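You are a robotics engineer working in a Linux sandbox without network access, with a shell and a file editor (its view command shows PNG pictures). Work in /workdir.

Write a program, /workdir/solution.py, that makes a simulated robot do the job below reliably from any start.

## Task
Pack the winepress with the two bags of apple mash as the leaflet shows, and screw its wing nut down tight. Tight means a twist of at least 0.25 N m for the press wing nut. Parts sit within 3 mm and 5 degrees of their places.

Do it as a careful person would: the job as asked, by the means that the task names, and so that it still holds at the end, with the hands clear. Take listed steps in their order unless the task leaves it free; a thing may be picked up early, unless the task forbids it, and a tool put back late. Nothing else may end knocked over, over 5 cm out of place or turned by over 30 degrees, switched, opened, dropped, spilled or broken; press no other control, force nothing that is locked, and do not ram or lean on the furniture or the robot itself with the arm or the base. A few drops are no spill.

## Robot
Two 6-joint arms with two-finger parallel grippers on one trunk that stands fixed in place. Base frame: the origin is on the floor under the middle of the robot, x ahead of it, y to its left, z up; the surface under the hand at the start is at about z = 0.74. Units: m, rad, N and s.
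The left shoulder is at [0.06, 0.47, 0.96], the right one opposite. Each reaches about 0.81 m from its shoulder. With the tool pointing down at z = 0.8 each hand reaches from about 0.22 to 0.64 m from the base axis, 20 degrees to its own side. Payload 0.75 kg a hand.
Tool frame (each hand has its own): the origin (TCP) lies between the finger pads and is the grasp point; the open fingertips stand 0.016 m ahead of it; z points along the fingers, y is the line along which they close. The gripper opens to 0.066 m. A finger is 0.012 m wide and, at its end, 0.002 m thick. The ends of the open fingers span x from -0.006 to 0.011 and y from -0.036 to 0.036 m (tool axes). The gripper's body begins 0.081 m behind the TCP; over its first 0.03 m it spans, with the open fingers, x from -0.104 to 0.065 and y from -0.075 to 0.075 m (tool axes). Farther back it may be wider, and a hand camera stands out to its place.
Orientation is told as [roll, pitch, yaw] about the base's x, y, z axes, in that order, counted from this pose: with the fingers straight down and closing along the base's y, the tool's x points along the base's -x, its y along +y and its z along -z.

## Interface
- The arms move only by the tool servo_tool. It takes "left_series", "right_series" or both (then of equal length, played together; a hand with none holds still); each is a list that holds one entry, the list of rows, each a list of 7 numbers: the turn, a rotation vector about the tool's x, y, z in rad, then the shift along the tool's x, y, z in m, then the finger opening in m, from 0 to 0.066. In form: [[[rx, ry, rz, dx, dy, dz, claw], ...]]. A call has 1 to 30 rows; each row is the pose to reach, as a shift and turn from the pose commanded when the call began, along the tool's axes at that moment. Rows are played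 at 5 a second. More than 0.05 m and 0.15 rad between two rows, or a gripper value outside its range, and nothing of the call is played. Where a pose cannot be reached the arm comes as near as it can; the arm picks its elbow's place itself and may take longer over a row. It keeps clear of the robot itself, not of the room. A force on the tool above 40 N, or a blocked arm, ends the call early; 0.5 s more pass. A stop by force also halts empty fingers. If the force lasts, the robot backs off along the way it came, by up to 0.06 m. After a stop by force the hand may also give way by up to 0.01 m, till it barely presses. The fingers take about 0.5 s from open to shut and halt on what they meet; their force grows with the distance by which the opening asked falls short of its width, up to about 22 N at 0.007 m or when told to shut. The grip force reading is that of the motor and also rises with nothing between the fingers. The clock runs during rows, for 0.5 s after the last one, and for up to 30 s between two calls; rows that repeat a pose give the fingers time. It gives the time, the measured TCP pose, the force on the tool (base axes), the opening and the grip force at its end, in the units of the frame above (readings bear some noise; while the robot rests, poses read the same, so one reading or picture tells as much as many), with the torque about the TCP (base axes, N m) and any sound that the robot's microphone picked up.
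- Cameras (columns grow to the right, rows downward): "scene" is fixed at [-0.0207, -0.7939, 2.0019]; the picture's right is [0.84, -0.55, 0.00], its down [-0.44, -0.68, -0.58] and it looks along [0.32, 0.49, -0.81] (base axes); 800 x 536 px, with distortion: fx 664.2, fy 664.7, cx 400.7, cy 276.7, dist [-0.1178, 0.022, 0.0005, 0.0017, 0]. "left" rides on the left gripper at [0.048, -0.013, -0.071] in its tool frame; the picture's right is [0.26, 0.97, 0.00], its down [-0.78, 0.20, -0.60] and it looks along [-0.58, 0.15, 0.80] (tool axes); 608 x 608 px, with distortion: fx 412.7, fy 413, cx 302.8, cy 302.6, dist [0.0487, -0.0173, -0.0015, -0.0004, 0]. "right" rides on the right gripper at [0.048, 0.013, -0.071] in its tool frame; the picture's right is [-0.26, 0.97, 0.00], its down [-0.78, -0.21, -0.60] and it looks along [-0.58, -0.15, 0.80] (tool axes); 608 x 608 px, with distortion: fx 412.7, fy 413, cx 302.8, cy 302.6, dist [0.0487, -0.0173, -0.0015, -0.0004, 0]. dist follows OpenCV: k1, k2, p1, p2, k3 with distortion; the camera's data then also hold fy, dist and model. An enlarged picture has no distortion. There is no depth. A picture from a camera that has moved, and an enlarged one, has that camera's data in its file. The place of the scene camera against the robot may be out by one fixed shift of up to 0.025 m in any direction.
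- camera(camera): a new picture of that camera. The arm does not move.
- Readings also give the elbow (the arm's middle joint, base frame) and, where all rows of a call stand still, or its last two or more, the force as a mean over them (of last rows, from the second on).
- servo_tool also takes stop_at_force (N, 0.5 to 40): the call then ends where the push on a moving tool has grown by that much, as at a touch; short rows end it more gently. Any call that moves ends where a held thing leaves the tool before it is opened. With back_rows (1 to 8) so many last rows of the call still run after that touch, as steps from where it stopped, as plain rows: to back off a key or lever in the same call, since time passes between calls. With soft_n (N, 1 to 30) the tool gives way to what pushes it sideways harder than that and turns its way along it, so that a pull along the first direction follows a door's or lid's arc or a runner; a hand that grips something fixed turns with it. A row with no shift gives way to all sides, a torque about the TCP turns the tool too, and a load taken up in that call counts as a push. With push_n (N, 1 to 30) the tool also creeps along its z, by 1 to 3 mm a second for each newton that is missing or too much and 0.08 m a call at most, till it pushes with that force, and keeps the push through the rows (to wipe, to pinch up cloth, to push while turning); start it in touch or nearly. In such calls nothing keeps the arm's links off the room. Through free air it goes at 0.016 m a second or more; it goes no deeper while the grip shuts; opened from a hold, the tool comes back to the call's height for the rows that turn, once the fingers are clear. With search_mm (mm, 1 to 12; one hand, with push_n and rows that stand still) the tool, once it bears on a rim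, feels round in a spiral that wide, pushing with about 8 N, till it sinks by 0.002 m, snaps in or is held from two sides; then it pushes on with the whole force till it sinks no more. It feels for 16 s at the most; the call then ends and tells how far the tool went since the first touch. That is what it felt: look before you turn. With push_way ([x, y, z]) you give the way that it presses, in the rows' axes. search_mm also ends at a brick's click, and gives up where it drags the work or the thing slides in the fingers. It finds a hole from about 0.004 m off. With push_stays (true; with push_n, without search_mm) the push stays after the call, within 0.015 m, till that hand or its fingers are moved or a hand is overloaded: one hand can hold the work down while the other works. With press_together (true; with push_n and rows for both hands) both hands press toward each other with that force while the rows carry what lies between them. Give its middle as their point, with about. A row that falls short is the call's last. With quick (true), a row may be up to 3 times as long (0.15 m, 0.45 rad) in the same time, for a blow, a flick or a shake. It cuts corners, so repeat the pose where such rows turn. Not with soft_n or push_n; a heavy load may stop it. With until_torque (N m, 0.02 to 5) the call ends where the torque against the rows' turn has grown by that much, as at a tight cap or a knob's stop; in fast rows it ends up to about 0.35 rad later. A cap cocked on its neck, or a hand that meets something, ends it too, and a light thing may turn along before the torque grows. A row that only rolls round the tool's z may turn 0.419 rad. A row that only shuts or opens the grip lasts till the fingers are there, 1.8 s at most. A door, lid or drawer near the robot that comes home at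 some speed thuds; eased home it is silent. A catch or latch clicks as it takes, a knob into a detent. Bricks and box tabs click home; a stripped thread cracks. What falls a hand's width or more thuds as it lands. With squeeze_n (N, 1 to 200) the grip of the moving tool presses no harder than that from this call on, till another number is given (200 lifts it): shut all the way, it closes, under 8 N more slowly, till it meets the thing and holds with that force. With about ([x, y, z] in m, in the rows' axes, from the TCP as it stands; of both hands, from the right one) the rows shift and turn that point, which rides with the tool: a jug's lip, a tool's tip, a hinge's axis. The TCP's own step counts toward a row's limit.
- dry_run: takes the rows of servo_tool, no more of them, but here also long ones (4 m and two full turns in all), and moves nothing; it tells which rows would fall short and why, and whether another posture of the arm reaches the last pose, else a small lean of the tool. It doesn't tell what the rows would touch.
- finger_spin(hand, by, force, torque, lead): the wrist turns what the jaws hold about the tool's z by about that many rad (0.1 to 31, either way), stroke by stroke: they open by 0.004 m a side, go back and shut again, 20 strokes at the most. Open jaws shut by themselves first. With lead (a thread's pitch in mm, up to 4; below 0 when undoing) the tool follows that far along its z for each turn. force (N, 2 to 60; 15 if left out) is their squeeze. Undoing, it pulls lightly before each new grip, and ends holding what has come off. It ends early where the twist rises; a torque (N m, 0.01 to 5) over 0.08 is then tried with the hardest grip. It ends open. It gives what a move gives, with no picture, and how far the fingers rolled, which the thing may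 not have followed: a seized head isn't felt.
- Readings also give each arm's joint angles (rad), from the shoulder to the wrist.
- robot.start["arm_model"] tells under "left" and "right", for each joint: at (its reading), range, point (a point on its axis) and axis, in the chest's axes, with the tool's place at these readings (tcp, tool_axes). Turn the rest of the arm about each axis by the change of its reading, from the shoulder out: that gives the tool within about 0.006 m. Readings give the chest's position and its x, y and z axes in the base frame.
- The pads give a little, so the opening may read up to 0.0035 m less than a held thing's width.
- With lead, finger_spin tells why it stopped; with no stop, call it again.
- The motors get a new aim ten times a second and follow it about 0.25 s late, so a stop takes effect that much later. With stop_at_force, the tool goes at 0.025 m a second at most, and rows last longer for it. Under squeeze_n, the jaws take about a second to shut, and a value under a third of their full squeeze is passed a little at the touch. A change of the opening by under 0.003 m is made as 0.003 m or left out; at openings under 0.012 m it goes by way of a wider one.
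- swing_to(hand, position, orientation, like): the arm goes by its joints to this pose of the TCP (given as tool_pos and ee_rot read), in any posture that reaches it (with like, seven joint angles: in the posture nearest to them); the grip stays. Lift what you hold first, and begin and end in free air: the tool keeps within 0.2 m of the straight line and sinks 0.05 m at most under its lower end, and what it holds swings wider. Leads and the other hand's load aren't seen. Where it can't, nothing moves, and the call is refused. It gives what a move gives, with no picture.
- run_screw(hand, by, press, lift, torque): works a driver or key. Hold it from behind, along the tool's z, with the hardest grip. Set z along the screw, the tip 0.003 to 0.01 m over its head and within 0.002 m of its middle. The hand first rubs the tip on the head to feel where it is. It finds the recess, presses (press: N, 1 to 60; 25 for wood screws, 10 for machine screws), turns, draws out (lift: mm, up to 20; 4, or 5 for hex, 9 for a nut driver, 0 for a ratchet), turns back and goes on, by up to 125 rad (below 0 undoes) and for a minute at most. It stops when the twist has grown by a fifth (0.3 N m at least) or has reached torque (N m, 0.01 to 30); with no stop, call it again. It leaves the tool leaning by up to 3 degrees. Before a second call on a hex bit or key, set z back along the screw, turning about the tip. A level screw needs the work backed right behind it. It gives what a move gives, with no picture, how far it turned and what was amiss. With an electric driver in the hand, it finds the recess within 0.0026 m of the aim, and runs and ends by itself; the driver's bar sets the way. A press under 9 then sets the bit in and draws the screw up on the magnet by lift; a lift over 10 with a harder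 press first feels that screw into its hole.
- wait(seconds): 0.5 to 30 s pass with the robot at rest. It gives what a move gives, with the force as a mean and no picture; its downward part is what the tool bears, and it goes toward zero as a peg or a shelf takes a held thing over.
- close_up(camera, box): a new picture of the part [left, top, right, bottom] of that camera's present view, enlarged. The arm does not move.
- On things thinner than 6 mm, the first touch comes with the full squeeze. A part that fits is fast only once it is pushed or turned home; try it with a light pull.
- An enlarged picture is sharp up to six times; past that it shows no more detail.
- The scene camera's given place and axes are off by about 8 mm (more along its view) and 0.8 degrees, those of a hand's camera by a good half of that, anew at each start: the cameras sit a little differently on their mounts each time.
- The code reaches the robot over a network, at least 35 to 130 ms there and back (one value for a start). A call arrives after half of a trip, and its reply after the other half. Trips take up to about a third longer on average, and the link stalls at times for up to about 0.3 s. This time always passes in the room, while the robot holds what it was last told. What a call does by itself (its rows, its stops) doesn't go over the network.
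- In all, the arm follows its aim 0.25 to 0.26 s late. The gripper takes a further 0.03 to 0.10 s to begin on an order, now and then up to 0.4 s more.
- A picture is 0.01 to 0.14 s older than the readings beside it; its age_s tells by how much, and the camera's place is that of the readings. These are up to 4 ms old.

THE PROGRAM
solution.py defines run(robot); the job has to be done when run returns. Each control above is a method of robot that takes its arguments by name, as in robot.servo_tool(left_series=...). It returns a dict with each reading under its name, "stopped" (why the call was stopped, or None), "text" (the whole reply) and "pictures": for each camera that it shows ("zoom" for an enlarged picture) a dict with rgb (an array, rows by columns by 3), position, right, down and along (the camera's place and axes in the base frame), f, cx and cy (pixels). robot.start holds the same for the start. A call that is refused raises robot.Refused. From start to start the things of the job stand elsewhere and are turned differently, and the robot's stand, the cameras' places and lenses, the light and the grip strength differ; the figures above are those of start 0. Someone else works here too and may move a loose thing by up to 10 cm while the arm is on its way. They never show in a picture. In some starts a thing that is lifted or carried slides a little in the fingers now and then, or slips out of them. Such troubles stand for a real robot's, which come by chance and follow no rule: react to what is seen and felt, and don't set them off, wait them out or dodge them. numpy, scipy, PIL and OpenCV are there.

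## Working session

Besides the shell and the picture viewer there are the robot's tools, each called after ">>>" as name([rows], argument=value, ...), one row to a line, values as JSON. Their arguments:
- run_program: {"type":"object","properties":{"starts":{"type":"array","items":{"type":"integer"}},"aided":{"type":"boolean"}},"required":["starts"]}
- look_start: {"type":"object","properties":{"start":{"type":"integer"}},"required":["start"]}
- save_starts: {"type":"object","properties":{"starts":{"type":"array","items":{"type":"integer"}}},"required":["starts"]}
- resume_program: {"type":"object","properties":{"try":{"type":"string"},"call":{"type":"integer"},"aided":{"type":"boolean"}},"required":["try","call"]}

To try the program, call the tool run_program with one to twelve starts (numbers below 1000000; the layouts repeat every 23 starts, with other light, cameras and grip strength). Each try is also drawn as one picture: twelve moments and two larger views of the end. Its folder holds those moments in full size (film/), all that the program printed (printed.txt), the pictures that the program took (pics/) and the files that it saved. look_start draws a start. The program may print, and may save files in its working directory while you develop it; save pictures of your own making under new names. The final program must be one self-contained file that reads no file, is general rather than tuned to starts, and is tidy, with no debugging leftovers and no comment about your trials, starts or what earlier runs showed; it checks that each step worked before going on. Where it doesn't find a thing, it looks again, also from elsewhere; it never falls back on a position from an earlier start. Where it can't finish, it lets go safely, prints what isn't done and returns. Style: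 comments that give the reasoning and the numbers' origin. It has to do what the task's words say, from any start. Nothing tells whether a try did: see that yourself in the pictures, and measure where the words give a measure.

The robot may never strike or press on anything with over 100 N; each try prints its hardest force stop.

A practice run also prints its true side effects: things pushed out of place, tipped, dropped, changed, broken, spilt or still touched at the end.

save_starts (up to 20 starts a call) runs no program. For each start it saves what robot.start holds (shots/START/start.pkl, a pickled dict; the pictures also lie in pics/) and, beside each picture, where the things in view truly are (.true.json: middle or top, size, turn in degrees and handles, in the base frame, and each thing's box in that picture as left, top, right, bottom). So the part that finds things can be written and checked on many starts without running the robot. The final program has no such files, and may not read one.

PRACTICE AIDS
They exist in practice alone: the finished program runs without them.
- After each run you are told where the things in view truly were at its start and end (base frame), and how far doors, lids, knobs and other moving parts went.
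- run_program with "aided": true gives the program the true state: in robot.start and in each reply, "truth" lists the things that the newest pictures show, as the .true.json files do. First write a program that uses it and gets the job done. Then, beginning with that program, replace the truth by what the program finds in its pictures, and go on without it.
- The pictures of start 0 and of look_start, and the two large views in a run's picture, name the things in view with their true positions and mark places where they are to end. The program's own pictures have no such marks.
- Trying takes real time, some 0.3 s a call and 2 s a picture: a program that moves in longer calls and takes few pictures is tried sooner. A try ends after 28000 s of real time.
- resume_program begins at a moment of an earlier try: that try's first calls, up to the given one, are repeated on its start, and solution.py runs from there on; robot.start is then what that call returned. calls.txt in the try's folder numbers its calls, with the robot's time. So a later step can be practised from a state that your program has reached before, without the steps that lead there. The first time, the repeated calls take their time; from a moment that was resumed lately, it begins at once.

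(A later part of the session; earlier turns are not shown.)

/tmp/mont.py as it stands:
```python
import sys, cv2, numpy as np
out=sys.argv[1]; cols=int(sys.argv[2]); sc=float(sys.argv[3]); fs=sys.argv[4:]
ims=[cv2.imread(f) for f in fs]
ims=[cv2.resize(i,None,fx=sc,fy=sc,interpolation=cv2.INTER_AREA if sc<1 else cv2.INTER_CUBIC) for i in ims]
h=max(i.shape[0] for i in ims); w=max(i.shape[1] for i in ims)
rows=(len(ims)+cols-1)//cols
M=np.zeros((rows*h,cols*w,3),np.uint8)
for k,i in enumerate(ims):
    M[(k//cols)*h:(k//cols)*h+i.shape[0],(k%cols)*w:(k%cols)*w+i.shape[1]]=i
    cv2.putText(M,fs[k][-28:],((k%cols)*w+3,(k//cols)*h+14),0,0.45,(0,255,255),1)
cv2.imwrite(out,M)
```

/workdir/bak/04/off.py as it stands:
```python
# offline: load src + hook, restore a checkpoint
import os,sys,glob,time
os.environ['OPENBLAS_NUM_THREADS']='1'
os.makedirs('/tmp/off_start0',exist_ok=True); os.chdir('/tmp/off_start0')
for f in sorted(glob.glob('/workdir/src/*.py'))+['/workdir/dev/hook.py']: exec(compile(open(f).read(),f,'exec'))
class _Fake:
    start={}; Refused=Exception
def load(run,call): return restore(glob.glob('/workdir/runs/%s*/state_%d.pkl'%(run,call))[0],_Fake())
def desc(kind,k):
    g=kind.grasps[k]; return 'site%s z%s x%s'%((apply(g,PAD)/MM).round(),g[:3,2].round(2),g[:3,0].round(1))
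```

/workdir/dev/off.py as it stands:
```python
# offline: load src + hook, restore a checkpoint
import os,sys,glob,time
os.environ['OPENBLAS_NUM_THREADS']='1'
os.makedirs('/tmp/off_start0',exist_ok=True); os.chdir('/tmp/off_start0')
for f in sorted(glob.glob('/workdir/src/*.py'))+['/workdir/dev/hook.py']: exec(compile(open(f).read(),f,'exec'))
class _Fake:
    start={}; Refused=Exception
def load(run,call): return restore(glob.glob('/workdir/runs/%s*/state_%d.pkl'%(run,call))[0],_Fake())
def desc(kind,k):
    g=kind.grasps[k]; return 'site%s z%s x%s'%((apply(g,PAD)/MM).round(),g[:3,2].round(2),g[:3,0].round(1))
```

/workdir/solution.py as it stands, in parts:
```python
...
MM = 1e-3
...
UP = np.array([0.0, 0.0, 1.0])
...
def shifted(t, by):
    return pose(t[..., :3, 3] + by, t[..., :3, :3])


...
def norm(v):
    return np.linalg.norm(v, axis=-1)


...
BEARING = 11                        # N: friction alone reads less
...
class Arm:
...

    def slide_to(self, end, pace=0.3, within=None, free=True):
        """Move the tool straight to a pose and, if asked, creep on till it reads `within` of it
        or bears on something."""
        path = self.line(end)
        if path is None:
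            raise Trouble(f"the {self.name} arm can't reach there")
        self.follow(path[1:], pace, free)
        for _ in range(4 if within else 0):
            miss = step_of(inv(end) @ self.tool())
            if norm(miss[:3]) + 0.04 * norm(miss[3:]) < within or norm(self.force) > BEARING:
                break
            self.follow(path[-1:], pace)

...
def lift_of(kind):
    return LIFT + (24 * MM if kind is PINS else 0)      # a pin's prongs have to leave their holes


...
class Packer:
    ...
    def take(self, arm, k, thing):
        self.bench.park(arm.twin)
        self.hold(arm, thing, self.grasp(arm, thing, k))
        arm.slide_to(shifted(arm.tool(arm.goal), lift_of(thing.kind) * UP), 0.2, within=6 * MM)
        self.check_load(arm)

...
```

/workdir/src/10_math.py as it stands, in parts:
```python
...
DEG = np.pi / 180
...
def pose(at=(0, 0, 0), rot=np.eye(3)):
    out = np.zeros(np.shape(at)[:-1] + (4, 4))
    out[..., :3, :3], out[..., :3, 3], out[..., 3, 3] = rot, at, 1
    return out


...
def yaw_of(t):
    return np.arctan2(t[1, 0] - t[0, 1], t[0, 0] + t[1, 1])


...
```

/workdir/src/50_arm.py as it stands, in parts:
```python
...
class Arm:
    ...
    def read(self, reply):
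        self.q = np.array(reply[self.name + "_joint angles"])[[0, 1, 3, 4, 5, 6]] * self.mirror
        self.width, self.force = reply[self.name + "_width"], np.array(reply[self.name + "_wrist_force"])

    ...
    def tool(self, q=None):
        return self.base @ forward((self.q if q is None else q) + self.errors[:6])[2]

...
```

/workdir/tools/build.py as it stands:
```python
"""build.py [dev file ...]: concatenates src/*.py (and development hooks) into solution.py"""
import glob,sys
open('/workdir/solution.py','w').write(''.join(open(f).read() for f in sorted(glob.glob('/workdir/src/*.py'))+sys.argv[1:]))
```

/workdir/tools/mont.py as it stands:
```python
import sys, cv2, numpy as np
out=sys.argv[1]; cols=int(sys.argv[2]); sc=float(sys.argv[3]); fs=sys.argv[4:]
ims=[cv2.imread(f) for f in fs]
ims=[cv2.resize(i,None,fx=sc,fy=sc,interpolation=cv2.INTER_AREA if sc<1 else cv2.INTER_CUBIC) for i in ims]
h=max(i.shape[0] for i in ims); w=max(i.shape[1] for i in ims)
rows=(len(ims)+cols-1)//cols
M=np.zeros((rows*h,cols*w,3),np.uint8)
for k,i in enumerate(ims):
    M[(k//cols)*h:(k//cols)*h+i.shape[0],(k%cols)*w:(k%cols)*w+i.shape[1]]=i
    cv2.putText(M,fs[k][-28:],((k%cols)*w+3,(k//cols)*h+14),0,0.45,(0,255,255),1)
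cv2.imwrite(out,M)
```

```bash
cd /workdir && ls runs/036_start212/pics | grep png | awk -F_ '$1>=1068 && $1<=1104' | tr '\n' ' '; cat > /tmp/t.py <<'E'
exec(open('/workdir/dev/off.py').read())
P=load('036_start212',1076); b=P.bench
print([ (f.pose[:3,3],yaw_of(f.pose)/DEG) for f in b.fixtures], b.area)
for m in pickle.load(open('/workdir/runs/036_start212/moves.pkl','rb')):
    if 1090<=m[-1]<=1103: print(m[-1],m[0],m[1],m[2],m[4],b.arms[1].tool(m[4])[:3,3],m[8])
arm=b.arms[1]
E
python3 /tmp/t.py; sed -n 1094,1101p runs/036_start212/calls.txt
```

```text
1068_left.png 1074_right.png 1075_left.png 1078_right.png 1079_left.png 1085_right.png 1086_left.png 1090_right.png 1091_left.png 1098_right.png 1099_left.png [(array([0.47, 0.01, 0.74]), np.float64(0.24868196529532627)), (array([0.69, 0.07, 0.74]), np.float64(5.0))] [ 0.25  0.99 -0.67  0.68]
1090 right [ 0.06  1.13  0.86  0.83  0.7  -1.27] [ 0.06  1.12  0.87  0.83  0.69 -1.27] [ 0.06  1.12  0.87  0.83  0.69 -1.27] [ 0.7  -0.32  0.77] [ 4.   0.4 -2.7]
1091 right [ 0.06  1.12  0.87  0.83  0.69 -1.27] [ 0.06  1.12  0.87  0.83  0.69 -1.27] [ 0.06  1.12  0.87  0.83  0.69 -1.27] [ 0.7  -0.32  0.77] [ 6.3  0.6 -2.5]
1092 right [ 0.06  1.12  0.87  0.83  0.69 -1.27] [ 0.06  1.12  0.87  0.83  0.69 -1.27] [ 0.06  1.12  0.88  0.83  0.69 -1.27] [ 0.7  -0.32  0.77] [1.7 0.2 0.3]
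1095 right [ 0.06  1.12  0.88  0.83  0.69 -1.28] [ 0.06  1.08  0.88  0.81  0.71 -1.24] [ 0.06  1.11  0.89  0.82  0.7  -1.26] [ 0.7  -0.32  0.77] [10.   0.7 -6.9]
1100 right [ 0.2   0.9   1.26  0.72  0.53 -0.99] [ 0.2   0.86  1.27  0.68  0.55 -0.95] [ 0.2   0.88  1.27  0.68  0.56 -0.95] [ 0.62 -0.27  0.78] [ 4.4  0.5 -6.7]
1102 right [ 0.2   0.88  1.27  0.68  0.56 -0.95] [ 0.46  0.78  1.43  0.76  0.65 -1.35] [ 0.47  0.79  1.43  0.76  0.64 -1.35] [ 0.51 -0.13  0.78] [ 2.8  2.6 -5.7]
1094 1546.5 s servo_tool
1095 1548.1 s servo_tool
1096 1548.2 s camera
1097 1551.6 s servo_tool
1098 1552.5 s swing_to
1099 1553.7 s servo_tool
1100 1555.3 s servo_tool
1101 1555.4 s camera
```

```bash
cd /workdir && python3 tools/mont.py v/a.png 3 0.7 runs/036_start212/f0516.jpg runs/036_start212/f0517.jpg runs/036_start212/f0523.jpg; cat > /tmp/t.py <<'E'
exec(open('/workdir/dev/off.py').read())
P=load('036_start212',1076); b=P.bench; arm=b.arms[1]
np.set_printoptions(precision=3)
for m in pickle.load(open('/workdir/runs/036_start212/moves.pkl','rb')):
    if 1092<=m[-1]<=1103: print(m[-1],'goal',arm.tool(m[2])[:3,3],'got',arm.tool(m[4])[:3,3],m[2]-m[4],m[3]-m[4])
E
python3 /tmp/t.py
```

```text
1092 goal [ 0.702 -0.321  0.77 ] got [ 0.701 -0.321  0.769] [-0.001  0.002 -0.006 -0.     0.004  0.002] [ 0.    -0.019  0.013  0.019 -0.003 -0.015]
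1095 goal [ 0.702 -0.321  0.788] got [ 0.697 -0.321  0.769] [-0.001 -0.024 -0.009 -0.007  0.008  0.016] [-0.    -0.076  0.004  0.009  0.004  0.002]
1100 goal [ 0.63  -0.268  0.791] got [ 0.625 -0.269  0.778] [-0.    -0.017 -0.005  0.002 -0.004  0.003] [-0.    -0.056 -0.003 -0.001 -0.     0.006]
1102 goal [ 0.507 -0.131  0.787] got [ 0.505 -0.13   0.782] [-0.004 -0.009  0.001  0.007  0.003 -0.003] [-0.001 -0.054 -0.001  0.011  0.003 -0.005]
```

View /workdir/v/a.png

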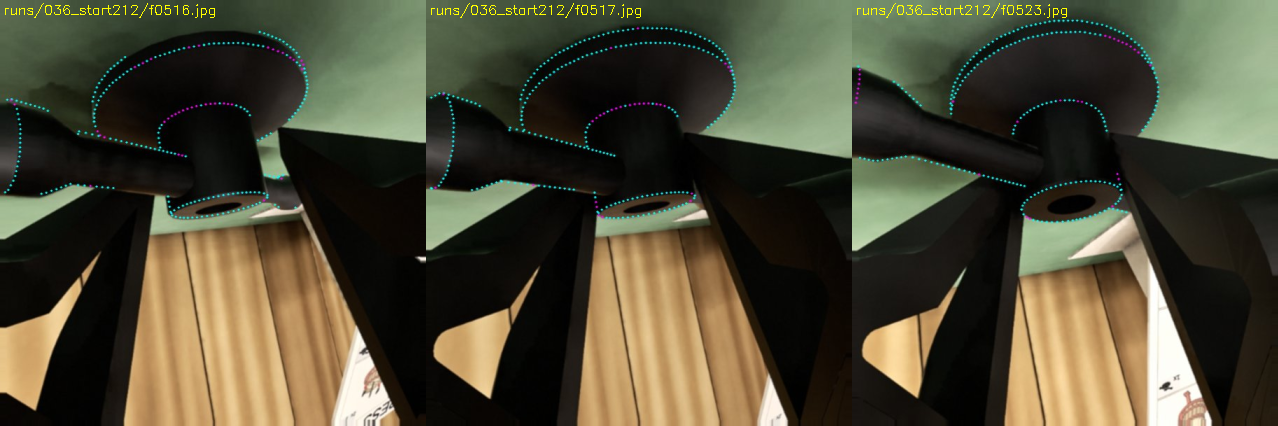

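```bash
cd /workdir && python3 - <<'E'
import sys
sys.path.insert(0,'/workdir/tools'); from ed import *
sub('50','def slide_to(self, end, pace=0.3, within=None, free=True):','def slide_to(self, end, pace=0.3, within=None, free=True, bearing=BEARING):')
sub('50','''        or bears on something."""''','''        or bears on something with that force."""''')
sub('50','or norm(self.force) > BEARING:','or norm(self.force) > bearing:')
sub('80','''        arm.slide_to(shifted(arm.tool(arm.goal), lift_of(thing.kind) * UP), 0.2, within=6 * MM)
''','''        # At full stretch the part's weight and the shoulder's friction together read like a touch.
        arm.slide_to(shifted(arm.tool(arm.goal), lift_of(thing.kind) * UP), 0.2, within=6 * MM, bearing=2 * BEARING)
''')
E
touch dev/normal.txt; python3 tools/build.py dev/hook.py && python3 -c "import ast;ast.parse(open('solution.py').read())"
```

```text
(no output)
```

>>> run_program(starts=[209,4607,11504,219,220,221,222,223,224,225,226,230], aided=false)

```text
start 209: the program ran to its end; ended at 5344 s after 2082 calls; force stops 0; side effects: none; picture: runs/037_start209/film.png
truly, at the start (base frame, m): apple mash bag middle [0.369, 0.16, 0.774], turned 29.0 degrees; basket half middle [0.498, 0.112, 0.785], turned -101.0 degrees; locking pin middle [0.343, -0.222, 0.768], turned -129.0 degrees; press board middle [0.326, 0.361, 0.755], turned 140.0 degrees; press block middle [0.509, -0.498, 0.751], turned 20.0 degrees; press block middle [0.444, -0.412, 0.751], turned -107.0 degrees; apple mash bag middle [0.296, -0.098, 0.774], turned 75.0 degrees; basket half middle [0.585, -0.157, 0.785], turned 86.0 degrees; locking pin middle [0.31, -0.262, 0.768], turned -129.0 degrees; press board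 middle [0.538, 0.361, 0.755], turned 130.0 degrees; press block middle [0.309, -0.393, 0.751], turned -65.0 degrees; press block middle [0.621, -0.412, 0.751], turned 55.0 degrees; press wing nut middle [0.573, -0.297, 0.757], turned -176.0 degrees; pin holder middle [0.327, -0.242, 0.755], turned -129.0 degrees
truly, at the end (base frame, m): apple mash bag middle [0.42, -0.1, 0.838], turned 91.0 degrees; basket half middle [0.485, -0.099, 0.841], turned -90.0 degrees; locking pin middle [0.45, -0.175, 0.884], turned 90.0 degrees; press board middle [0.326, 0.361, 0.755], turned 140.0 degrees; press block middle [0.509, -0.498, 0.751], turned 20.0 degrees; press block middle [0.444, -0.412, 0.751], turned -107.0 degrees; apple mash bag middle [0.48, -0.1, 0.838], turned -90.0 degrees; basket half middle [0.415, -0.1, 0.841], turned 90.0 degrees; locking pin middle [0.31, -0.262, 0.768], turned -129.0 degrees; press board middle [0.538, 0.361, 0.755], turned 130.0 degrees; press block middle [0.309, -0.393, 0.751], turned -65.0 degrees; press block middle [0.621, -0.412, 0.751], turned 55.0 degrees; press wing nut middle [0.573, -0.297, 0.757], turned -176.0 degrees; pin holder middle [0.327, -0.242, 0.755], turned -129.0 degrees
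Trying again: the pin is not where it was.
Trying again: no pin is in sight.
Trying again: no pin is in sight.
Trying again: no pin is in sight.
Trying again: no pin is in sight.
Trying again: no pin is in sight.
Trying again: no pin is in sight.
Trying again: no pin is in sight.
Trying again: no pin is in sight.
Trying again: no pin is in sight.

start 4607: the program ran to its end; ended at 5177 s after 2102 calls; force stops 0; side effects: none; picture: runs/037_start4607/film.png
truly, at the start (base frame, m): apple mash bag middle [0.316, -0.009, 0.774], turned 1.0 degrees; basket half middle [0.571, 0.132, 0.785], turned 164.0 degrees; locking pin middle [0.315, -0.27, 0.768], turned -113.0 degrees; press board middle [0.413, 0.328, 0.755], turned -90.0 degrees; press block middle [0.335, -0.614, 0.751], turned -105.0 degrees; press block middle [0.538, -0.604, 0.751], turned -43.0 degrees; apple mash bag middle [0.393, 0.055, 0.774], turned 180.0 degrees; basket half middle [0.575, -0.293, 0.785], turned 41.0 degrees; locking pin middle [0.295, -0.318, 0.768], turned -113.0 degrees; press board middle [0.343, 0.167, 0.755], turned 143.0 degrees; press block middle [0.297, -0.476, 0.751], turned 157.0 degrees; press block middle [0.597, -0.505, 0.751], turned 139.0 degrees; press wing nut middle [0.429, -0.354, 0.757], turned -85.0 degrees; pin holder middle [0.305, -0.294, 0.755], turned -113.0 degrees
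truly, at the end (base frame, m): apple mash bag middle [0.421, -0.15, 0.838], turned 88.0 degrees; basket half middle [0.415, -0.151, 0.841], turned 90.0 degrees; locking pin middle [0.315, -0.27, 0.768], turned -113.0 degrees; press board middle [0.413, 0.328, 0.755], turned -90.0 degrees; press block middle [0.335, -0.614, 0.751], turned -105.0 degrees; press block middle [0.538, -0.604, 0.751], turned -43.0 degrees; apple mash bag middle [0.482, -0.15, 0.838], turned -90.0 degrees; basket half middle [0.485, -0.15, 0.841], turned -89.0 degrees; locking pin middle [0.45, -0.225, 0.884], turned -90.0 degrees; press board middle [0.343, 0.167, 0.755], turned 143.0 degrees; press block middle [0.297, -0.476, 0.751], turned 157.0 degrees; press block middle [0.597, -0.505, 0.751], turned 139.0 degrees; press wing nut middle [0.429, -0.354, 0.757], turned -85.0 degrees; pin holder middle [0.305, -0.294, 0.755], turned -113.0 degrees; leaflet middle [0.785, -0.158, 0.873], turned -94.0 degrees
Trying again: the pin is not where it was.
Trying again: no pin is in sight.
Trying again: no pin is in sight.
Trying again: no pin is in sight.
Trying again: no pin is in sight.
Trying again: no pin is in sight.
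Trying again: no pin is in sight.
Trying again: no pin is in sight.
Trying again: no pin is in sight.
Trying again: the pin is not where it was.

start 11504: the program ran to its end; ended at 1920 s after 1314 calls; force stops 0; side effects: none; picture: runs/037_start11504/film.png
truly, at the start (base frame, m): apple mash bag middle [0.337, 0.039, 0.774], turned 159.0 degrees; basket half middle [0.589, -0.052, 0.785], turned -65.0 degrees; locking pin middle [0.331, -0.259, 0.768], turned -107.0 degrees; press board middle [0.545, 0.103, 0.755], turned -23.0 degrees; press block middle [0.51, -0.581, 0.751], turned 40.0 degrees; press block middle [0.647, -0.42, 0.751], turned -102.0 degrees; apple mash bag middle [0.287, 0.211, 0.774], turned -90.0 degrees; basket half middle [0.55, -0.395, 0.785], turned 90.0 degrees; locking pin middle [0.316, -0.308, 0.768], turned -107.0 degrees; press board middle [0.568, 0.245, 0.755], turned 71.0 degrees; press block middle [0.376, -0.544, 0.751], turned -84.0 degrees; press block middle [0.307, -0.468, 0.751], turned 53.0 degrees; press wing nut middle [0.459, -0.325, 0.757], turned 79.0 degrees; pin holder middle [0.323, -0.283, 0.755], turned -107.0 degrees
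truly, at the end (base frame, m): apple mash bag middle [0.419, -0.15, 0.838], turned 91.0 degrees; basket half middle [0.485, -0.149, 0.841], turned -90.0 degrees; locking pin middle [0.449, -0.224, 0.884], turned 93.0 degrees; press board middle [0.422, -0.15, 0.887], turned 90.0 degrees; press block middle [0.422, -0.15, 0.935], turned -90.0 degrees; press block middle [0.477, -0.149, 0.935], turned -89.0 degrees; apple mash bag middle [0.48, -0.149, 0.838], turned -90.0 degrees; basket half middle [0.413, -0.15, 0.841], turned 90.0 degrees; press board middle [0.479, -0.149, 0.887], turned -90.0 degrees; press block middle [0.45, -0.121, 0.913], turned 179.0 degrees; press block middle [0.45, -0.177, 0.913], turned 179.0 degrees; press wing nut middle [0.45, -0.15, 0.963], turned -139.0 degrees; pin holder middle [0.323, -0.283, 0.755], turned -107.0 degrees
Trying again: the left arm can't reach there.
Trying again: the block is not where it was.
The wing nut is tight, at about 0.42 N m.

start 219: the program ran to its end; ended at 2204 s after 1432 calls; force stops 0; side effects: none; picture: runs/037_start219/film.png
truly, at the start (base frame, m): apple mash bag middle [0.381, 0.069, 0.774], turned 90.0 degrees; basket half middle [0.675, 0.107, 0.785], turned -5.0 degrees; locking pin middle [0.357, -0.266, 0.768], turned -73.0 degrees; press board middle [0.394, 0.287, 0.755], turned -131.0 degrees; press block middle [0.512, -0.443, 0.751], turned -7.0 degrees; press block middle [0.471, -0.311, 0.751], turned 164.0 degrees; apple mash bag middle [0.494, 0.059, 0.774], turned -30.0 degrees; basket half middle [0.597, -0.186, 0.785], turned 69.0 degrees; locking pin middle [0.372, -0.316, 0.768], turned -73.0 degrees; press board middle [0.637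, 0.208, 0.755], turned 24.0 degrees; press block middle [0.548, -0.53, 0.751], turned -150.0 degrees; press block middle [0.582, -0.336, 0.751], turned -140.0 degrees; press wing nut middle [0.364, -0.098, 0.757], turned 78.0 degrees; pin holder middle [0.365, -0.291, 0.755], turned -73.0 degrees
truly, at the end (base frame, m): apple mash bag middle [0.47, -0.099, 0.838], turned 90.0 degrees; basket half middle [0.536, -0.1, 0.841], turned -89.0 degrees; locking pin middle [0.502, -0.175, 0.884], turned 92.0 degrees; press board middle [0.472, -0.1, 0.887], turned 89.0 degrees; press block middle [0.472, -0.101, 0.935], turned -89.0 degrees; press block middle [0.5, -0.128, 0.913], turned 0.0 degrees; basket half middle [0.465, -0.1, 0.841], turned 91.0 degrees; locking pin middle [0.5, -0.025, 0.884], turned 90.0 degrees; press board middle [0.53, -0.1, 0.887], turned -90.0 degrees; press block middle [0.5, -0.073, 0.913], turned -180.0 degrees; press block middle [0.528, -0.1, 0.935], turned -89.0 degrees; press wing nut middle [0.5, -0.1, 0.963], turned 63.0 degrees
The wing nut is tight, at about 0.41 N m.

start 220: the program ran to its end; ended at 1901 s after 1275 calls; force stops 0; side effects: none; picture: runs/037_start220/film.png
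truly, at the start (base frame, m): apple mash bag middle [0.342, 0.001, 0.774], turned 103.0 degrees; basket half middle [0.623, 0.059, 0.785], turned -125.0 degrees; locking pin middle [0.331, -0.209, 0.768], turned -77.0 degrees; press board middle [0.356, 0.249, 0.755], turned 113.0 degrees; press block middle [0.409, -0.333, 0.751], turned 172.0 degrees; press block middle [0.655, -0.449, 0.751], turned -27.0 degrees; apple mash bag middle [0.481, 0.092, 0.774], turned -126.0 degrees; basket half middle [0.652, -0.279, 0.785], turned 77.0 degrees; locking pin middle [0.342, -0.259, 0.768], turned -77.0 degrees; press board middle [0.555, 0.218, 0.755], turned 177.0 degrees; press block middle [0.376, -0.509, 0.751], turned 173.0 degrees; press block middle [0.464, -0.408, 0.751], turned 153.0 degrees; press wing nut middle [0.528, -0.236, 0.757], turned 88.0 degrees; pin holder middle [0.336, -0.234, 0.755], turned -77.0 degrees
truly, at the end (base frame, m): apple mash bag middle [0.47, -0.1, 0.838], turned 90.0 degrees; basket half middle [0.536, -0.1, 0.841], turned -90.0 degrees; locking pin middle [0.501, -0.025, 0.884], turned -90.0 degrees; press board middle [0.472, -0.099, 0.887], turned 90.0 degrees; press block middle [0.5, -0.072, 0.913], turned -1.0 degrees; press block middle [0.5, -0.128, 0.913], turned 0.0 degrees; apple mash bag middle [0.531, -0.099, 0.838], turned -90.0 degrees; basket half middle [0.465, -0.1, 0.841], turned 90.0 degrees; locking pin middle [0.5, -0.175, 0.884], turned 89.0 degrees; press board middle [0.529, -0.1, 0.887], turned -90.0 degrees; press block middle [0.528, -0.099, 0.935], turned 90.0 degrees; press block middle [0.472, -0.1, 0.935], turned 91.0 degrees; press wing nut middle [0.5, -0.1, 0.963], turned 74.0 degrees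; pin holder middle [0.337, -0.236, 0.755], turned -77.0 degrees
Trying again: the right arm was stopped: stopped in row 6 (right hand): the held thing left the tool; the commanded pose is now the measured one.
The wing nut is tight, at about 0.48 N m.

start 221: the program ran to its end; ended at 1966 s after 1306 calls; force stops 0; side effects: none; picture: runs/037_start221/film.png
truly, at the start (base frame, m): apple mash bag middle [0.589, 0.121, 0.774], turned -91.0 degrees; basket half middle [0.665, 0.259, 0.785], turned 90.0 degrees; locking pin middle [0.329, -0.192, 0.768], turned -95.0 degrees; press board middle [0.409, 0.34, 0.755], turned 15.0 degrees; press block middle [0.364, -0.452, 0.751], turned 128.0 degrees; press block middle [0.553, -0.384, 0.751], turned -25.0 degrees; apple mash bag middle [0.325, 0.161, 0.774], turned 133.0 degrees; basket half middle [0.593, -0.135, 0.785], turned -97.0 degrees; locking pin middle [0.324, -0.244, 0.768], turned -95.0 degrees; press board middle [0.471, 0.182, 0.755], turned -20.0 degrees; press block middle [0.295, -0.016, 0.751], turned 145.0 degrees; press block middle [0.537, -0.462, 0.751], turned -152.0 degrees; press wing nut middle [0.452, -0.264, 0.757], turned 121.0 degrees; pin holder middle [0.327, -0.218, 0.755], turned -95.0 degrees
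truly, at the end (base frame, m): apple mash bag middle [0.481, -0.051, 0.838], turned -90.0 degrees; basket half middle [0.414, -0.049, 0.841], turned 89.0 degrees; locking pin middle [0.449, -0.125, 0.884], turned -90.0 degrees; press board middle [0.421, -0.049, 0.887], turned 90.0 degrees; press block middle [0.451, -0.022, 0.913], turned -1.0 degrees; press block middle [0.449, -0.077, 0.913], turned -1.0 degrees; apple mash bag middle [0.42, -0.05, 0.838], turned 90.0 degrees; basket half middle [0.485, -0.05, 0.841], turned -90.0 degrees; locking pin middle [0.45, 0.026, 0.884], turned 88.0 degrees; press board middle [0.479, -0.05, 0.887], turned -90.0 degrees; press block middle [0.423, -0.05, 0.935], turned -89.0 degrees; press block middle [0.478, -0.049, 0.935], turned -89.0 degrees; press wing nut middle [0.45, -0.05, 0.963], turned 50.0 degrees; pin holder middle [0.327, -0.217, 0.755], turned -95.0 degrees
Trying again: the left arm was stopped: stopped in row 9 (left hand): the held thing left the tool; the commanded pose is now the measured one.
Trying again: the right arm was stopped: stopped in row 11 (right hand): the held thing left the tool; the commanded pose is now the measured one.
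The wing nut is tight, at about 0.40 N m.

start 222: the program ran to its end; ended at 1857 s after 1218 calls; force stops 0; side effects: none; picture: runs/037_start222/film.png
truly, at the start (base frame, m): apple mash bag middle [0.329, -0.179, 0.774], turned 167.0 degrees; basket half middle [0.667, 0.208, 0.785], turned 173.0 degrees; locking pin middle [0.37, -0.257, 0.768], turned -94.0 degrees; press board middle [0.323, 0.157, 0.755], turned 116.0 degrees; press block middle [0.288, -0.359, 0.751], turned 111.0 degrees; press block middle [0.635, -0.453, 0.751], turned -32.0 degrees; apple mash bag middle [0.46, 0.094, 0.774], turned -111.0 degrees; basket half middle [0.593, -0.058, 0.785], turned 110.0 degrees; locking pin middle [0.366, -0.309, 0.768], turned -94.0 degrees; press board middle [0.507, 0.218, 0.755], turned 3.0 degrees; press block middle [0.39, -0.476, 0.751], turned 89.0 degrees; press block middle [0.549, -0.56, 0.751], turned 93.0 degrees; press wing nut middle [0.477, -0.239, 0.757], turned -96.0 degrees; pin holder middle [0.368, -0.283, 0.755], turned -94.0 degrees
truly, at the end (base frame, m): apple mash bag middle [0.42, -0.1, 0.838], turned 89.0 degrees; basket half middle [0.415, -0.101, 0.841], turned 90.0 degrees; locking pin middle [0.45, -0.176, 0.884], turned -89.0 degrees; press board middle [0.421, -0.1, 0.887], turned 90.0 degrees; press block middle [0.477, -0.099, 0.935], turned 91.0 degrees; press block middle [0.449, -0.128, 0.913], turned -1.0 degrees; basket half middle [0.485, -0.1, 0.841], turned -90.0 degrees; locking pin middle [0.449, -0.025, 0.884], turned 90.0 degrees; press board middle [0.478, -0.101, 0.887], turned -90.0 degrees; press block middle [0.451, -0.073, 0.913], turned -1.0 degrees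; press block middle [0.421, -0.101, 0.935], turned 91.0 degrees; press wing nut middle [0.45, -0.1, 0.963], turned -91.0 degrees
The wing nut is tight, at about 0.49 N m.

start 223: the program ran to its end; ended at 1993 s after 1358 calls; force stops 0; side effects: none; picture: runs/037_start223/film.png
truly, at the start (base frame, m): apple mash bag middle [0.33, 0.026, 0.774], turned -97.0 degrees; basket half middle [0.501, 0.198, 0.785], turned -68.0 degrees; locking pin middle [0.386, -0.129, 0.768], turned -95.0 degrees; press board middle [0.37, 0.416, 0.755], turned -93.0 degrees; press block middle [0.354, -0.359, 0.751], turned 111.0 degrees; press block middle [0.422, -0.454, 0.751], turned -23.0 degrees; apple mash bag middle [0.656, 0.339, 0.774], turned 21.0 degrees; basket half middle [0.612, -0.151, 0.785], turned 23.0 degrees; locking pin middle [0.382, -0.18, 0.768], turned -95.0 degrees; press board middle [0.349, 0.268, 0.755], turned 60.0 degrees; press block middle [0.432, -0.342, 0.751], turned -90.0 degrees; press block middle [0.599, -0.378, 0.751], turned 177.0 degrees; press wing nut middle [0.532, -0.286, 0.757], turned -16.0 degrees; pin holder middle [0.384, -0.154, 0.755], turned -95.0 degrees
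truly, at the end (base frame, m): basket half middle [0.535, 0.0, 0.841], turned -90.0 degrees; locking pin middle [0.499, 0.075, 0.884], turned 91.0 degrees; press board middle [0.53, 0.001, 0.887], turned -89.0 degrees; press block middle [0.528, 0.001, 0.935], turned -89.0 degrees; press block middle [0.5, -0.028, 0.913], turned 180.0 degrees; apple mash bag middle [0.47, 0.001, 0.838], turned 90.0 degrees; basket half middle [0.464, 0.0, 0.841], turned 90.0 degrees; locking pin middle [0.5, -0.075, 0.884], turned 90.0 degrees; press board middle [0.471, 0.001, 0.887], turned 90.0 degrees; press block middle [0.5, 0.028, 0.913], turned 180.0 degrees; press block middle [0.472, 0.0, 0.935], turned -89.0 degrees; press wing nut middle [0.5, 0.0, 0.963], turned 31.0 degrees
The wing nut is tight, at about 0.48 N m.

start 224: the program ran to its end; ended at 3726 s after 2524 calls; force stops 0; side effects: none; picture: runs/037_start224/film.png
truly, at the start (base frame, m): apple mash bag middle [0.341, 0.254, 0.774], turned 141.0 degrees; basket half middle [0.585, 0.056, 0.785], turned 48.0 degrees; locking pin middle [0.391, -0.302, 0.768], turned -103.0 degrees; press board middle [0.668, 0.24, 0.755], turned 101.0 degrees; press block middle [0.359, -0.458, 0.751], turned -15.0 degrees; press block middle [0.684, -0.214, 0.751], turned 114.0 degrees; apple mash bag middle [0.36, -0.022, 0.774], turned -173.0 degrees; basket half middle [0.665, -0.416, 0.785], turned 168.0 degrees; locking pin middle [0.38, -0.352, 0.768], turned -103.0 degrees; press board middle [0.549, 0.213, 0.755], turned 45.0 degrees; press block middle [0.365, -0.174, 0.751], turned -90.0 degrees; press block middle [0.504, -0.422, 0.751], turned 3.0 degrees; press wing nut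 middle [0.538, -0.228, 0.757], turned 156.0 degrees; pin holder middle [0.385, -0.327, 0.755], turned -103.0 degrees
truly, at the end (base frame, m): apple mash bag middle [0.47, -0.1, 0.838], turned 89.0 degrees; basket half middle [0.465, -0.1, 0.841], turned 90.0 degrees; locking pin middle [0.501, -0.176, 0.884], turned 90.0 degrees; press board middle [0.53, -0.099, 0.887], turned -90.0 degrees; press block middle [0.501, -0.071, 0.913], turned -180.0 degrees; press block middle [0.527, -0.098, 0.935], turned 92.0 degrees; apple mash bag middle [0.531, -0.101, 0.838], turned -89.0 degrees; basket half middle [0.536, -0.1, 0.841], turned -90.0 degrees; locking pin middle [0.501, -0.025, 0.884], turned 91.0 degrees; press board middle [0.471, -0.1, 0.887], turned 90.0 degrees; press block middle [0.471, -0.102, 0.935], turned 91.0 degrees; press block middle [0.5, -0.128, 0.913], turned -180.0 degrees; press wing nut middle [0.393, -0.152, 0.762], turned 5.0 degrees
Trying again: the left arm was stopped: stopped in row 7 (left hand): the held thing left the tool; the commanded pose is now the measured one.
Trying again: the block is not where it was.
Trying again: the wing nut does not go home.
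Trying again: the right arm was stopped: stopped in row 22 (right hand): the held thing left the tool; the commanded pose is now the measured one.
Trying again: the fingers closed to 14 mm on the wing nut.
Trying again: the fingers closed to 14 mm on the wing nut.
Trying again: the fingers closed to 14 mm on the wing nut.
Trying again: the fingers closed to 14 mm on the wing nut.
Trying again: the fingers closed to 14 mm on the wing nut.
Trying again: the fingers closed to 14 mm on the wing nut.
Trying again: the fingers closed to 14 mm on the wing nut.
Trying again: the fingers closed to 14 mm on the wing nut.
Trying again: the fingers closed to 14 mm on the wing nut.
Trying again: the fingers closed to 14 mm on the wing nut.
Trying again: the fingers closed to 14 mm on the wing nut.
Stopping: it did not work out after many tries.
Not done: the wing nut is not tight.

start 225: the program ran to its end; ended at 2030 s after 1371 calls; force stops 0; side effects: none; picture: runs/037_start225/film.png
truly, at the start (base frame, m): apple mash bag middle [0.425, 0.236, 0.774], turned -97.0 degrees; basket half middle [0.553, 0.048, 0.785], turned -169.0 degrees; locking pin middle [0.298, -0.246, 0.768], turned -94.0 degrees; press board middle [0.304, 0.235, 0.755], turned 115.0 degrees; press block middle [0.33, -0.028, 0.751], turned 169.0 degrees; press block middle [0.392, -0.357, 0.751], turned -4.0 degrees; apple mash bag middle [0.403, 0.102, 0.774], turned -98.0 degrees; basket half middle [0.58, -0.231, 0.785], turned 103.0 degrees; locking pin middle [0.294, -0.298, 0.768], turned -94.0 degrees; press board middle [0.46, 0.354, 0.755], turned -160.0 degrees; press block middle [0.363, -0.465, 0.751], turned -107.0 degrees; press block middle [0.591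, -0.468, 0.751], turned -114.0 degrees; press wing nut middle [0.441, -0.246, 0.757], turned -117.0 degrees; pin holder middle [0.296, -0.272, 0.755], turned -94.0 degrees
truly, at the end (base frame, m): basket half middle [0.414, -0.049, 0.841], turned 91.0 degrees; locking pin middle [0.45, -0.124, 0.884], turned 90.0 degrees; press board middle [0.478, -0.05, 0.887], turned -90.0 degrees; press block middle [0.423, -0.051, 0.935], turned -89.0 degrees; press block middle [0.477, -0.048, 0.935], turned -89.0 degrees; apple mash bag middle [0.481, -0.05, 0.838], turned -91.0 degrees; basket half middle [0.486, -0.049, 0.841], turned -90.0 degrees; locking pin middle [0.45, 0.026, 0.884], turned 90.0 degrees; press board middle [0.421, -0.05, 0.887], turned 90.0 degrees; press block middle [0.45, -0.022, 0.913], turned 180.0 degrees; press block middle [0.451, -0.077, 0.913], turned 180.0 degrees; press wing nut middle [0.45, -0.05, 0.963], turned -117.0 degrees; pin holder middle [0.296, -0.271, 0.755], turned -94.0 degrees
Trying again: the right arm was stopped: stopped in row 7 (right hand): the held thing left the tool; the commanded pose is now the measured one.
The wing nut is tight, at about 0.47 N m.

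start 226: the program ran to its end; ended at 2134 s after 1496 calls; force stops 0; side effects: none; picture: runs/037_start226/film.png
truly, at the start (base frame, m): apple mash bag middle [0.381, 0.112, 0.774], turned -47.0 degrees; basket half middle [0.721, 0.166, 0.785], turned 55.0 degrees; locking pin middle [0.374, -0.296, 0.768], turned -102.0 degrees; press board middle [0.352, 0.247, 0.755], turned -24.0 degrees; press block middle [0.362, -0.476, 0.751], turned 115.0 degrees; press block middle [0.648, -0.166, 0.751], turned 159.0 degrees; apple mash bag middle [0.507, 0.097, 0.774], turned -22.0 degrees; basket half middle [0.654, -0.35, 0.785], turned 109.0 degrees; locking pin middle [0.363, -0.347, 0.768], turned -102.0 degrees; press board middle [0.529, 0.298, 0.755], turned -161.0 degrees; press block middle [0.489, -0.508, 0.751], turned 80.0 degrees; press block middle [0.646, -0.514, 0.751], turned 59.0 degrees; press wing nut middle [0.486, -0.269, 0.757], turned 5.0 degrees; pin holder middle [0.369, -0.322, 0.755], turned -102.0 degrees
truly, at the end (base frame, m): basket half middle [0.536, -0.1, 0.841], turned -90.0 degrees; locking pin middle [0.502, -0.175, 0.884], turned 88.0 degrees; press board middle [0.472, -0.1, 0.887], turned 90.0 degrees; press block middle [0.5, -0.129, 0.913], turned -2.0 degrees; press block middle [0.528, -0.1, 0.935], turned -90.0 degrees; basket half middle [0.466, -0.1, 0.841], turned 90.0 degrees; locking pin middle [0.501, -0.025, 0.884], turned 89.0 degrees; press board middle [0.528, -0.1, 0.887], turned -90.0 degrees; press block middle [0.501, -0.071, 0.913], turned -1.0 degrees; press block middle [0.473, -0.101, 0.935], turned 91.0 degrees; press wing nut middle [0.5, -0.1, 0.963], turned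 43.0 degrees
Trying again: the bag is not where it was.
The wing nut is tight, at about 0.40 N m.

start 230: the program ran to its end; ended at 2030 s after 1362 calls; force stops 0; side effects: none; picture: runs/037_start230/film.png
truly, at the start (base frame, m): apple mash bag middle [0.354, 0.064, 0.774], turned 133.0 degrees; basket half middle [0.536, 0.264, 0.785], turned 139.0 degrees; locking pin middle [0.407, -0.336, 0.768], turned -101.0 degrees; press board middle [0.366, 0.344, 0.755], turned -150.0 degrees; press block middle [0.33, -0.372, 0.751], turned -104.0 degrees; press block middle [0.508, -0.3, 0.751], turned -154.0 degrees; apple mash bag middle [0.468, 0.05, 0.774], turned 68.0 degrees; basket half middle [0.691, -0.43, 0.785], turned 94.0 degrees; locking pin middle [0.397, -0.387, 0.768], turned -101.0 degrees; press board middle [0.358, 0.204, 0.755], turned 5.0 degrees; press block middle [0.582, -0.214, 0.751], turned -136.0 degrees; press block middle [0.686, -0.282, 0.751], turned 172.0 degrees; press wing nut middle [0.341, -0.118, 0.757], turned -118.0 degrees; pin holder middle [0.402, -0.361, 0.755], turned -101.0 degrees
truly, at the end (base frame, m): apple mash bag middle [0.469, -0.1, 0.838], turned 90.0 degrees; basket half middle [0.534, -0.1, 0.841], turned -90.0 degrees; locking pin middle [0.499, -0.024, 0.884], turned 88.0 degrees; press board middle [0.529, -0.099, 0.887], turned -90.0 degrees; press block middle [0.5, -0.072, 0.913], turned -1.0 degrees; press block middle [0.471, -0.1, 0.935], turned 90.0 degrees; apple mash bag middle [0.531, -0.1, 0.838], turned -90.0 degrees; basket half middle [0.464, -0.1, 0.841], turned 90.0 degrees; locking pin middle [0.499, -0.175, 0.884], turned 89.0 degrees; press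 board middle [0.471, -0.099, 0.887], turned 89.0 degrees; press block middle [0.528, -0.099, 0.935], turned -89.0 degrees; press block middle [0.5, -0.127, 0.913], turned 179.0 degrees; press wing nut middle [0.5, -0.1, 0.963], turned -153.0 degrees
The wing nut is tight, at about 0.43 N m.
```

```bash
cd /workdir; for s in 209 4607; do head -16 runs/037_start$s/log.txt | cut -c1-150 | grep -E "survey|pin"; grep -E "set up" runs/037_start$s/log.txt | cut -c1-250; grep -A22 "PICK pin" runs/037_start$s/log.txt | grep -vE "load|guided|watch" | head -32 | cut -c1-150; echo; done
```

```text
[11 20] survey f32 press [ 0.47 -0.06] -0.8 area [ 0.24  1.   -0.74  0.63] cpu 8 missing []
[11 20]     pin holder [ 0.35 -0.2   0.76] ?
[11 20]     pin [ 0.36 -0.18  0.77] ?
[11 20]     pin [ 0.33 -0.22  0.77] ?
[64 166] set up; errors bag? win? boa? boa? bag? blo? blo? blo? blo? bas? bas? pin? pin? pin? area [ 0.24  0.99 -0.74  0.61] cpu 16
[393 602] PICK pin right [ 0.33 -0.22  0.77] site [ 0.  0. 13.] lean 0 
[397 618] LOSE pin [ 0.33 -0.22  0.77]
[397 618] TROUBLE f185 the pin is not where it was
[397 618]   locate f185 pin 45 0.49 err ?
[413 651] EXAMINE [0.25 0.05 0.74] 3
[413 651] MADE OUT f216 pin None
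[420 667] EXAMINE [ 0.33 -0.22  0.76] 3
[420 667] MADE OUT f242 pin None
[427 691] EXAMINE [0.25 0.5  0.74] 3
[427 691] MADE OUT f265 pin None
[433 706] EXAMINE [0.25 0.34 0.74] 3
[433 706] MADE OUT f288 pin None
[442 732] EXAMINE [ 0.47 -0.06  0.87] 3
[442 732] MADE OUT f314 pin None
[449 752] EXAMINE [ 0.62 -0.06  0.74] 3
[449 752] MADE OUT f337 pin None
[457 778] EXAMINE [0.55 0.07 0.74] 3
[457 778] MADE OUT f361 pin None
[466 808] EXAMINE [0.4  0.07 0.74] 3
[466 808] MADE OUT f385 pin None
[474 835] EXAMINE [ 0.32 -0.06  0.74] 3
[474 835] MADE OUT f411 pin None
[481 858] EXAMINE [ 0.4  -0.19  0.74] 3
--
[567 1119] PICK pin right [ 0.36 -0.18  0.77] site [ 0.  0. 13.] lean 1 
[569 1126]   locate f716 pin 44 0.59 err ?
[572 1129]   locate f717 pin 100 0.65 err ?
[577 1134]   locate f718 pin 198 0.57 err ?
[611 1178]  pressed <1.0 0.8 0.1 | 0.8 -0.1 0.3> true ?
[618 1185]  centred <-0.2 -0.3 4.1 | 1.0 0.7 -0.2> true ?
[625 1191] PUT f740 pin True 167 0.87 <0.5 0.3 0.0 | 0.0 0.0 -0.0> TRUE ? real 896
[625 1191] checkpoint 625

[11 20] survey f42 press [ 0.45 -0.16] -0.3 area [ 0.22  0.96 -0.84  0.5 ] cpu 14 missing ['bag']
[11 20]     pin holder [ 0.31 -0.3   0.76] ?
[11 20]     pin [ 0.32 -0.28  0.77] ?
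[11 20]     pin [ 0.3  -0.32  0.77] ?
[55 143] set up; errors win? boa? bas? blo? blo? blo? blo? boa? pin? bas? pin? pin? area [ 0.22  0.97 -0.85  0.51] cpu 21
[487 751] PICK pin right [ 0.32 -0.28  0.77] site [ 0.  0. 13.] lean 0 
[489 759] LOSE pin [ 0.32 -0.28  0.77]
[489 759] TROUBLE f289 the pin is not where it was
[489 759]   locate f289 pin 48 0.52 err ?
[506 793] EXAMINE [0.3  0.19 0.74] 3
[506 793] MADE OUT f320 pin None
[513 813] EXAMINE [ 0.32 -0.28  0.76] 3
[513 813] MADE OUT f347 pin None
[522 838] EXAMINE [0.28 0.11 0.74] 3
[522 838] MADE OUT f370 pin None
[529 861] EXAMINE [0.23 0.35 0.74] 3
[529 861] MADE OUT f393 pin None
[537 886] EXAMINE [ 0.45 -0.16  0.87] 3
[537 886] MADE OUT f418 pin None
[544 907] EXAMINE [ 0.6  -0.16  0.74] 3
[544 907] MADE OUT f441 pin None
[553 939] EXAMINE [ 0.53 -0.03  0.74] 3
[553 939] MADE OUT f465 pin None
[559 956] EXAMINE [ 0.38 -0.03  0.74] 3
[559 956] MADE OUT f489 pin None
[568 987] EXAMINE [ 0.3  -0.16  0.74] 3
[568 987] MADE OUT f515 pin None
[575 1005] EXAMINE [ 0.38 -0.29  0.74] 3
--
[663 1245] PICK pin right [ 0.3  -0.32  0.77] site [ 0.  0. 13.] lean 1 
[665 1251]   locate f817 pin 49 0.76 err ?
[671 1257]   locate f818 pin 107 0.78 err ?
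[677 1263]   locate f819 pin 180 0.79 err ?
[706 1298]  pressed <-0.2 -0.6 0.2 | -0.1 -0.3 0.5> true ?
[713 1304]  centred <0.5 -0.2 1.9 | -0.4 -0.6 -0.3> true ?
[720 1310] PUT f849 pin True 165 0.90 <0.4 0.1 0.0 | -0.0 -0.0 -0.5> TRUE ? real 1027
[720 1310] checkpoint 720
```

```bash
cd /workdir && python3 tools/mont.py v/a.png 3 0.8 runs/037_start209/f0185.jpg runs/037_start209/f0716.jpg runs/037_start209/f0718.jpg runs/037_start4607/f0289.jpg runs/037_start4607/f0817.jpg runs/037_start4607/f0347.jpg; grep -h "locate.*pin " runs/03[67]_*/log.txt | awk '{print $7}' | sort | uniq -c | awk '{printf "%s:%s ",$2,$1}'
```

```text
0.27:1 0.49:1 0.52:1 0.57:1 0.59:2 0.62:1 0.64:1 0.65:2 0.67:2 0.68:2 0.69:4 0.70:2 0.71:4 0.72:4 0.73:5 0.74:5 0.75:2 0.76:3 0.77:2 0.78:3 0.79:4 0.80:3 0.81:2 0.82:3 0.83:10 0.84:3 0.85:3 0.86:5 0.87:9 0.88:7 0.89:10 0.90:8 0.91:10 0.92:7 0.93:6 0.94:3 0.95:6 0.96:3 0.97:1 0.98:6 0.99:1 1.00:1 
```

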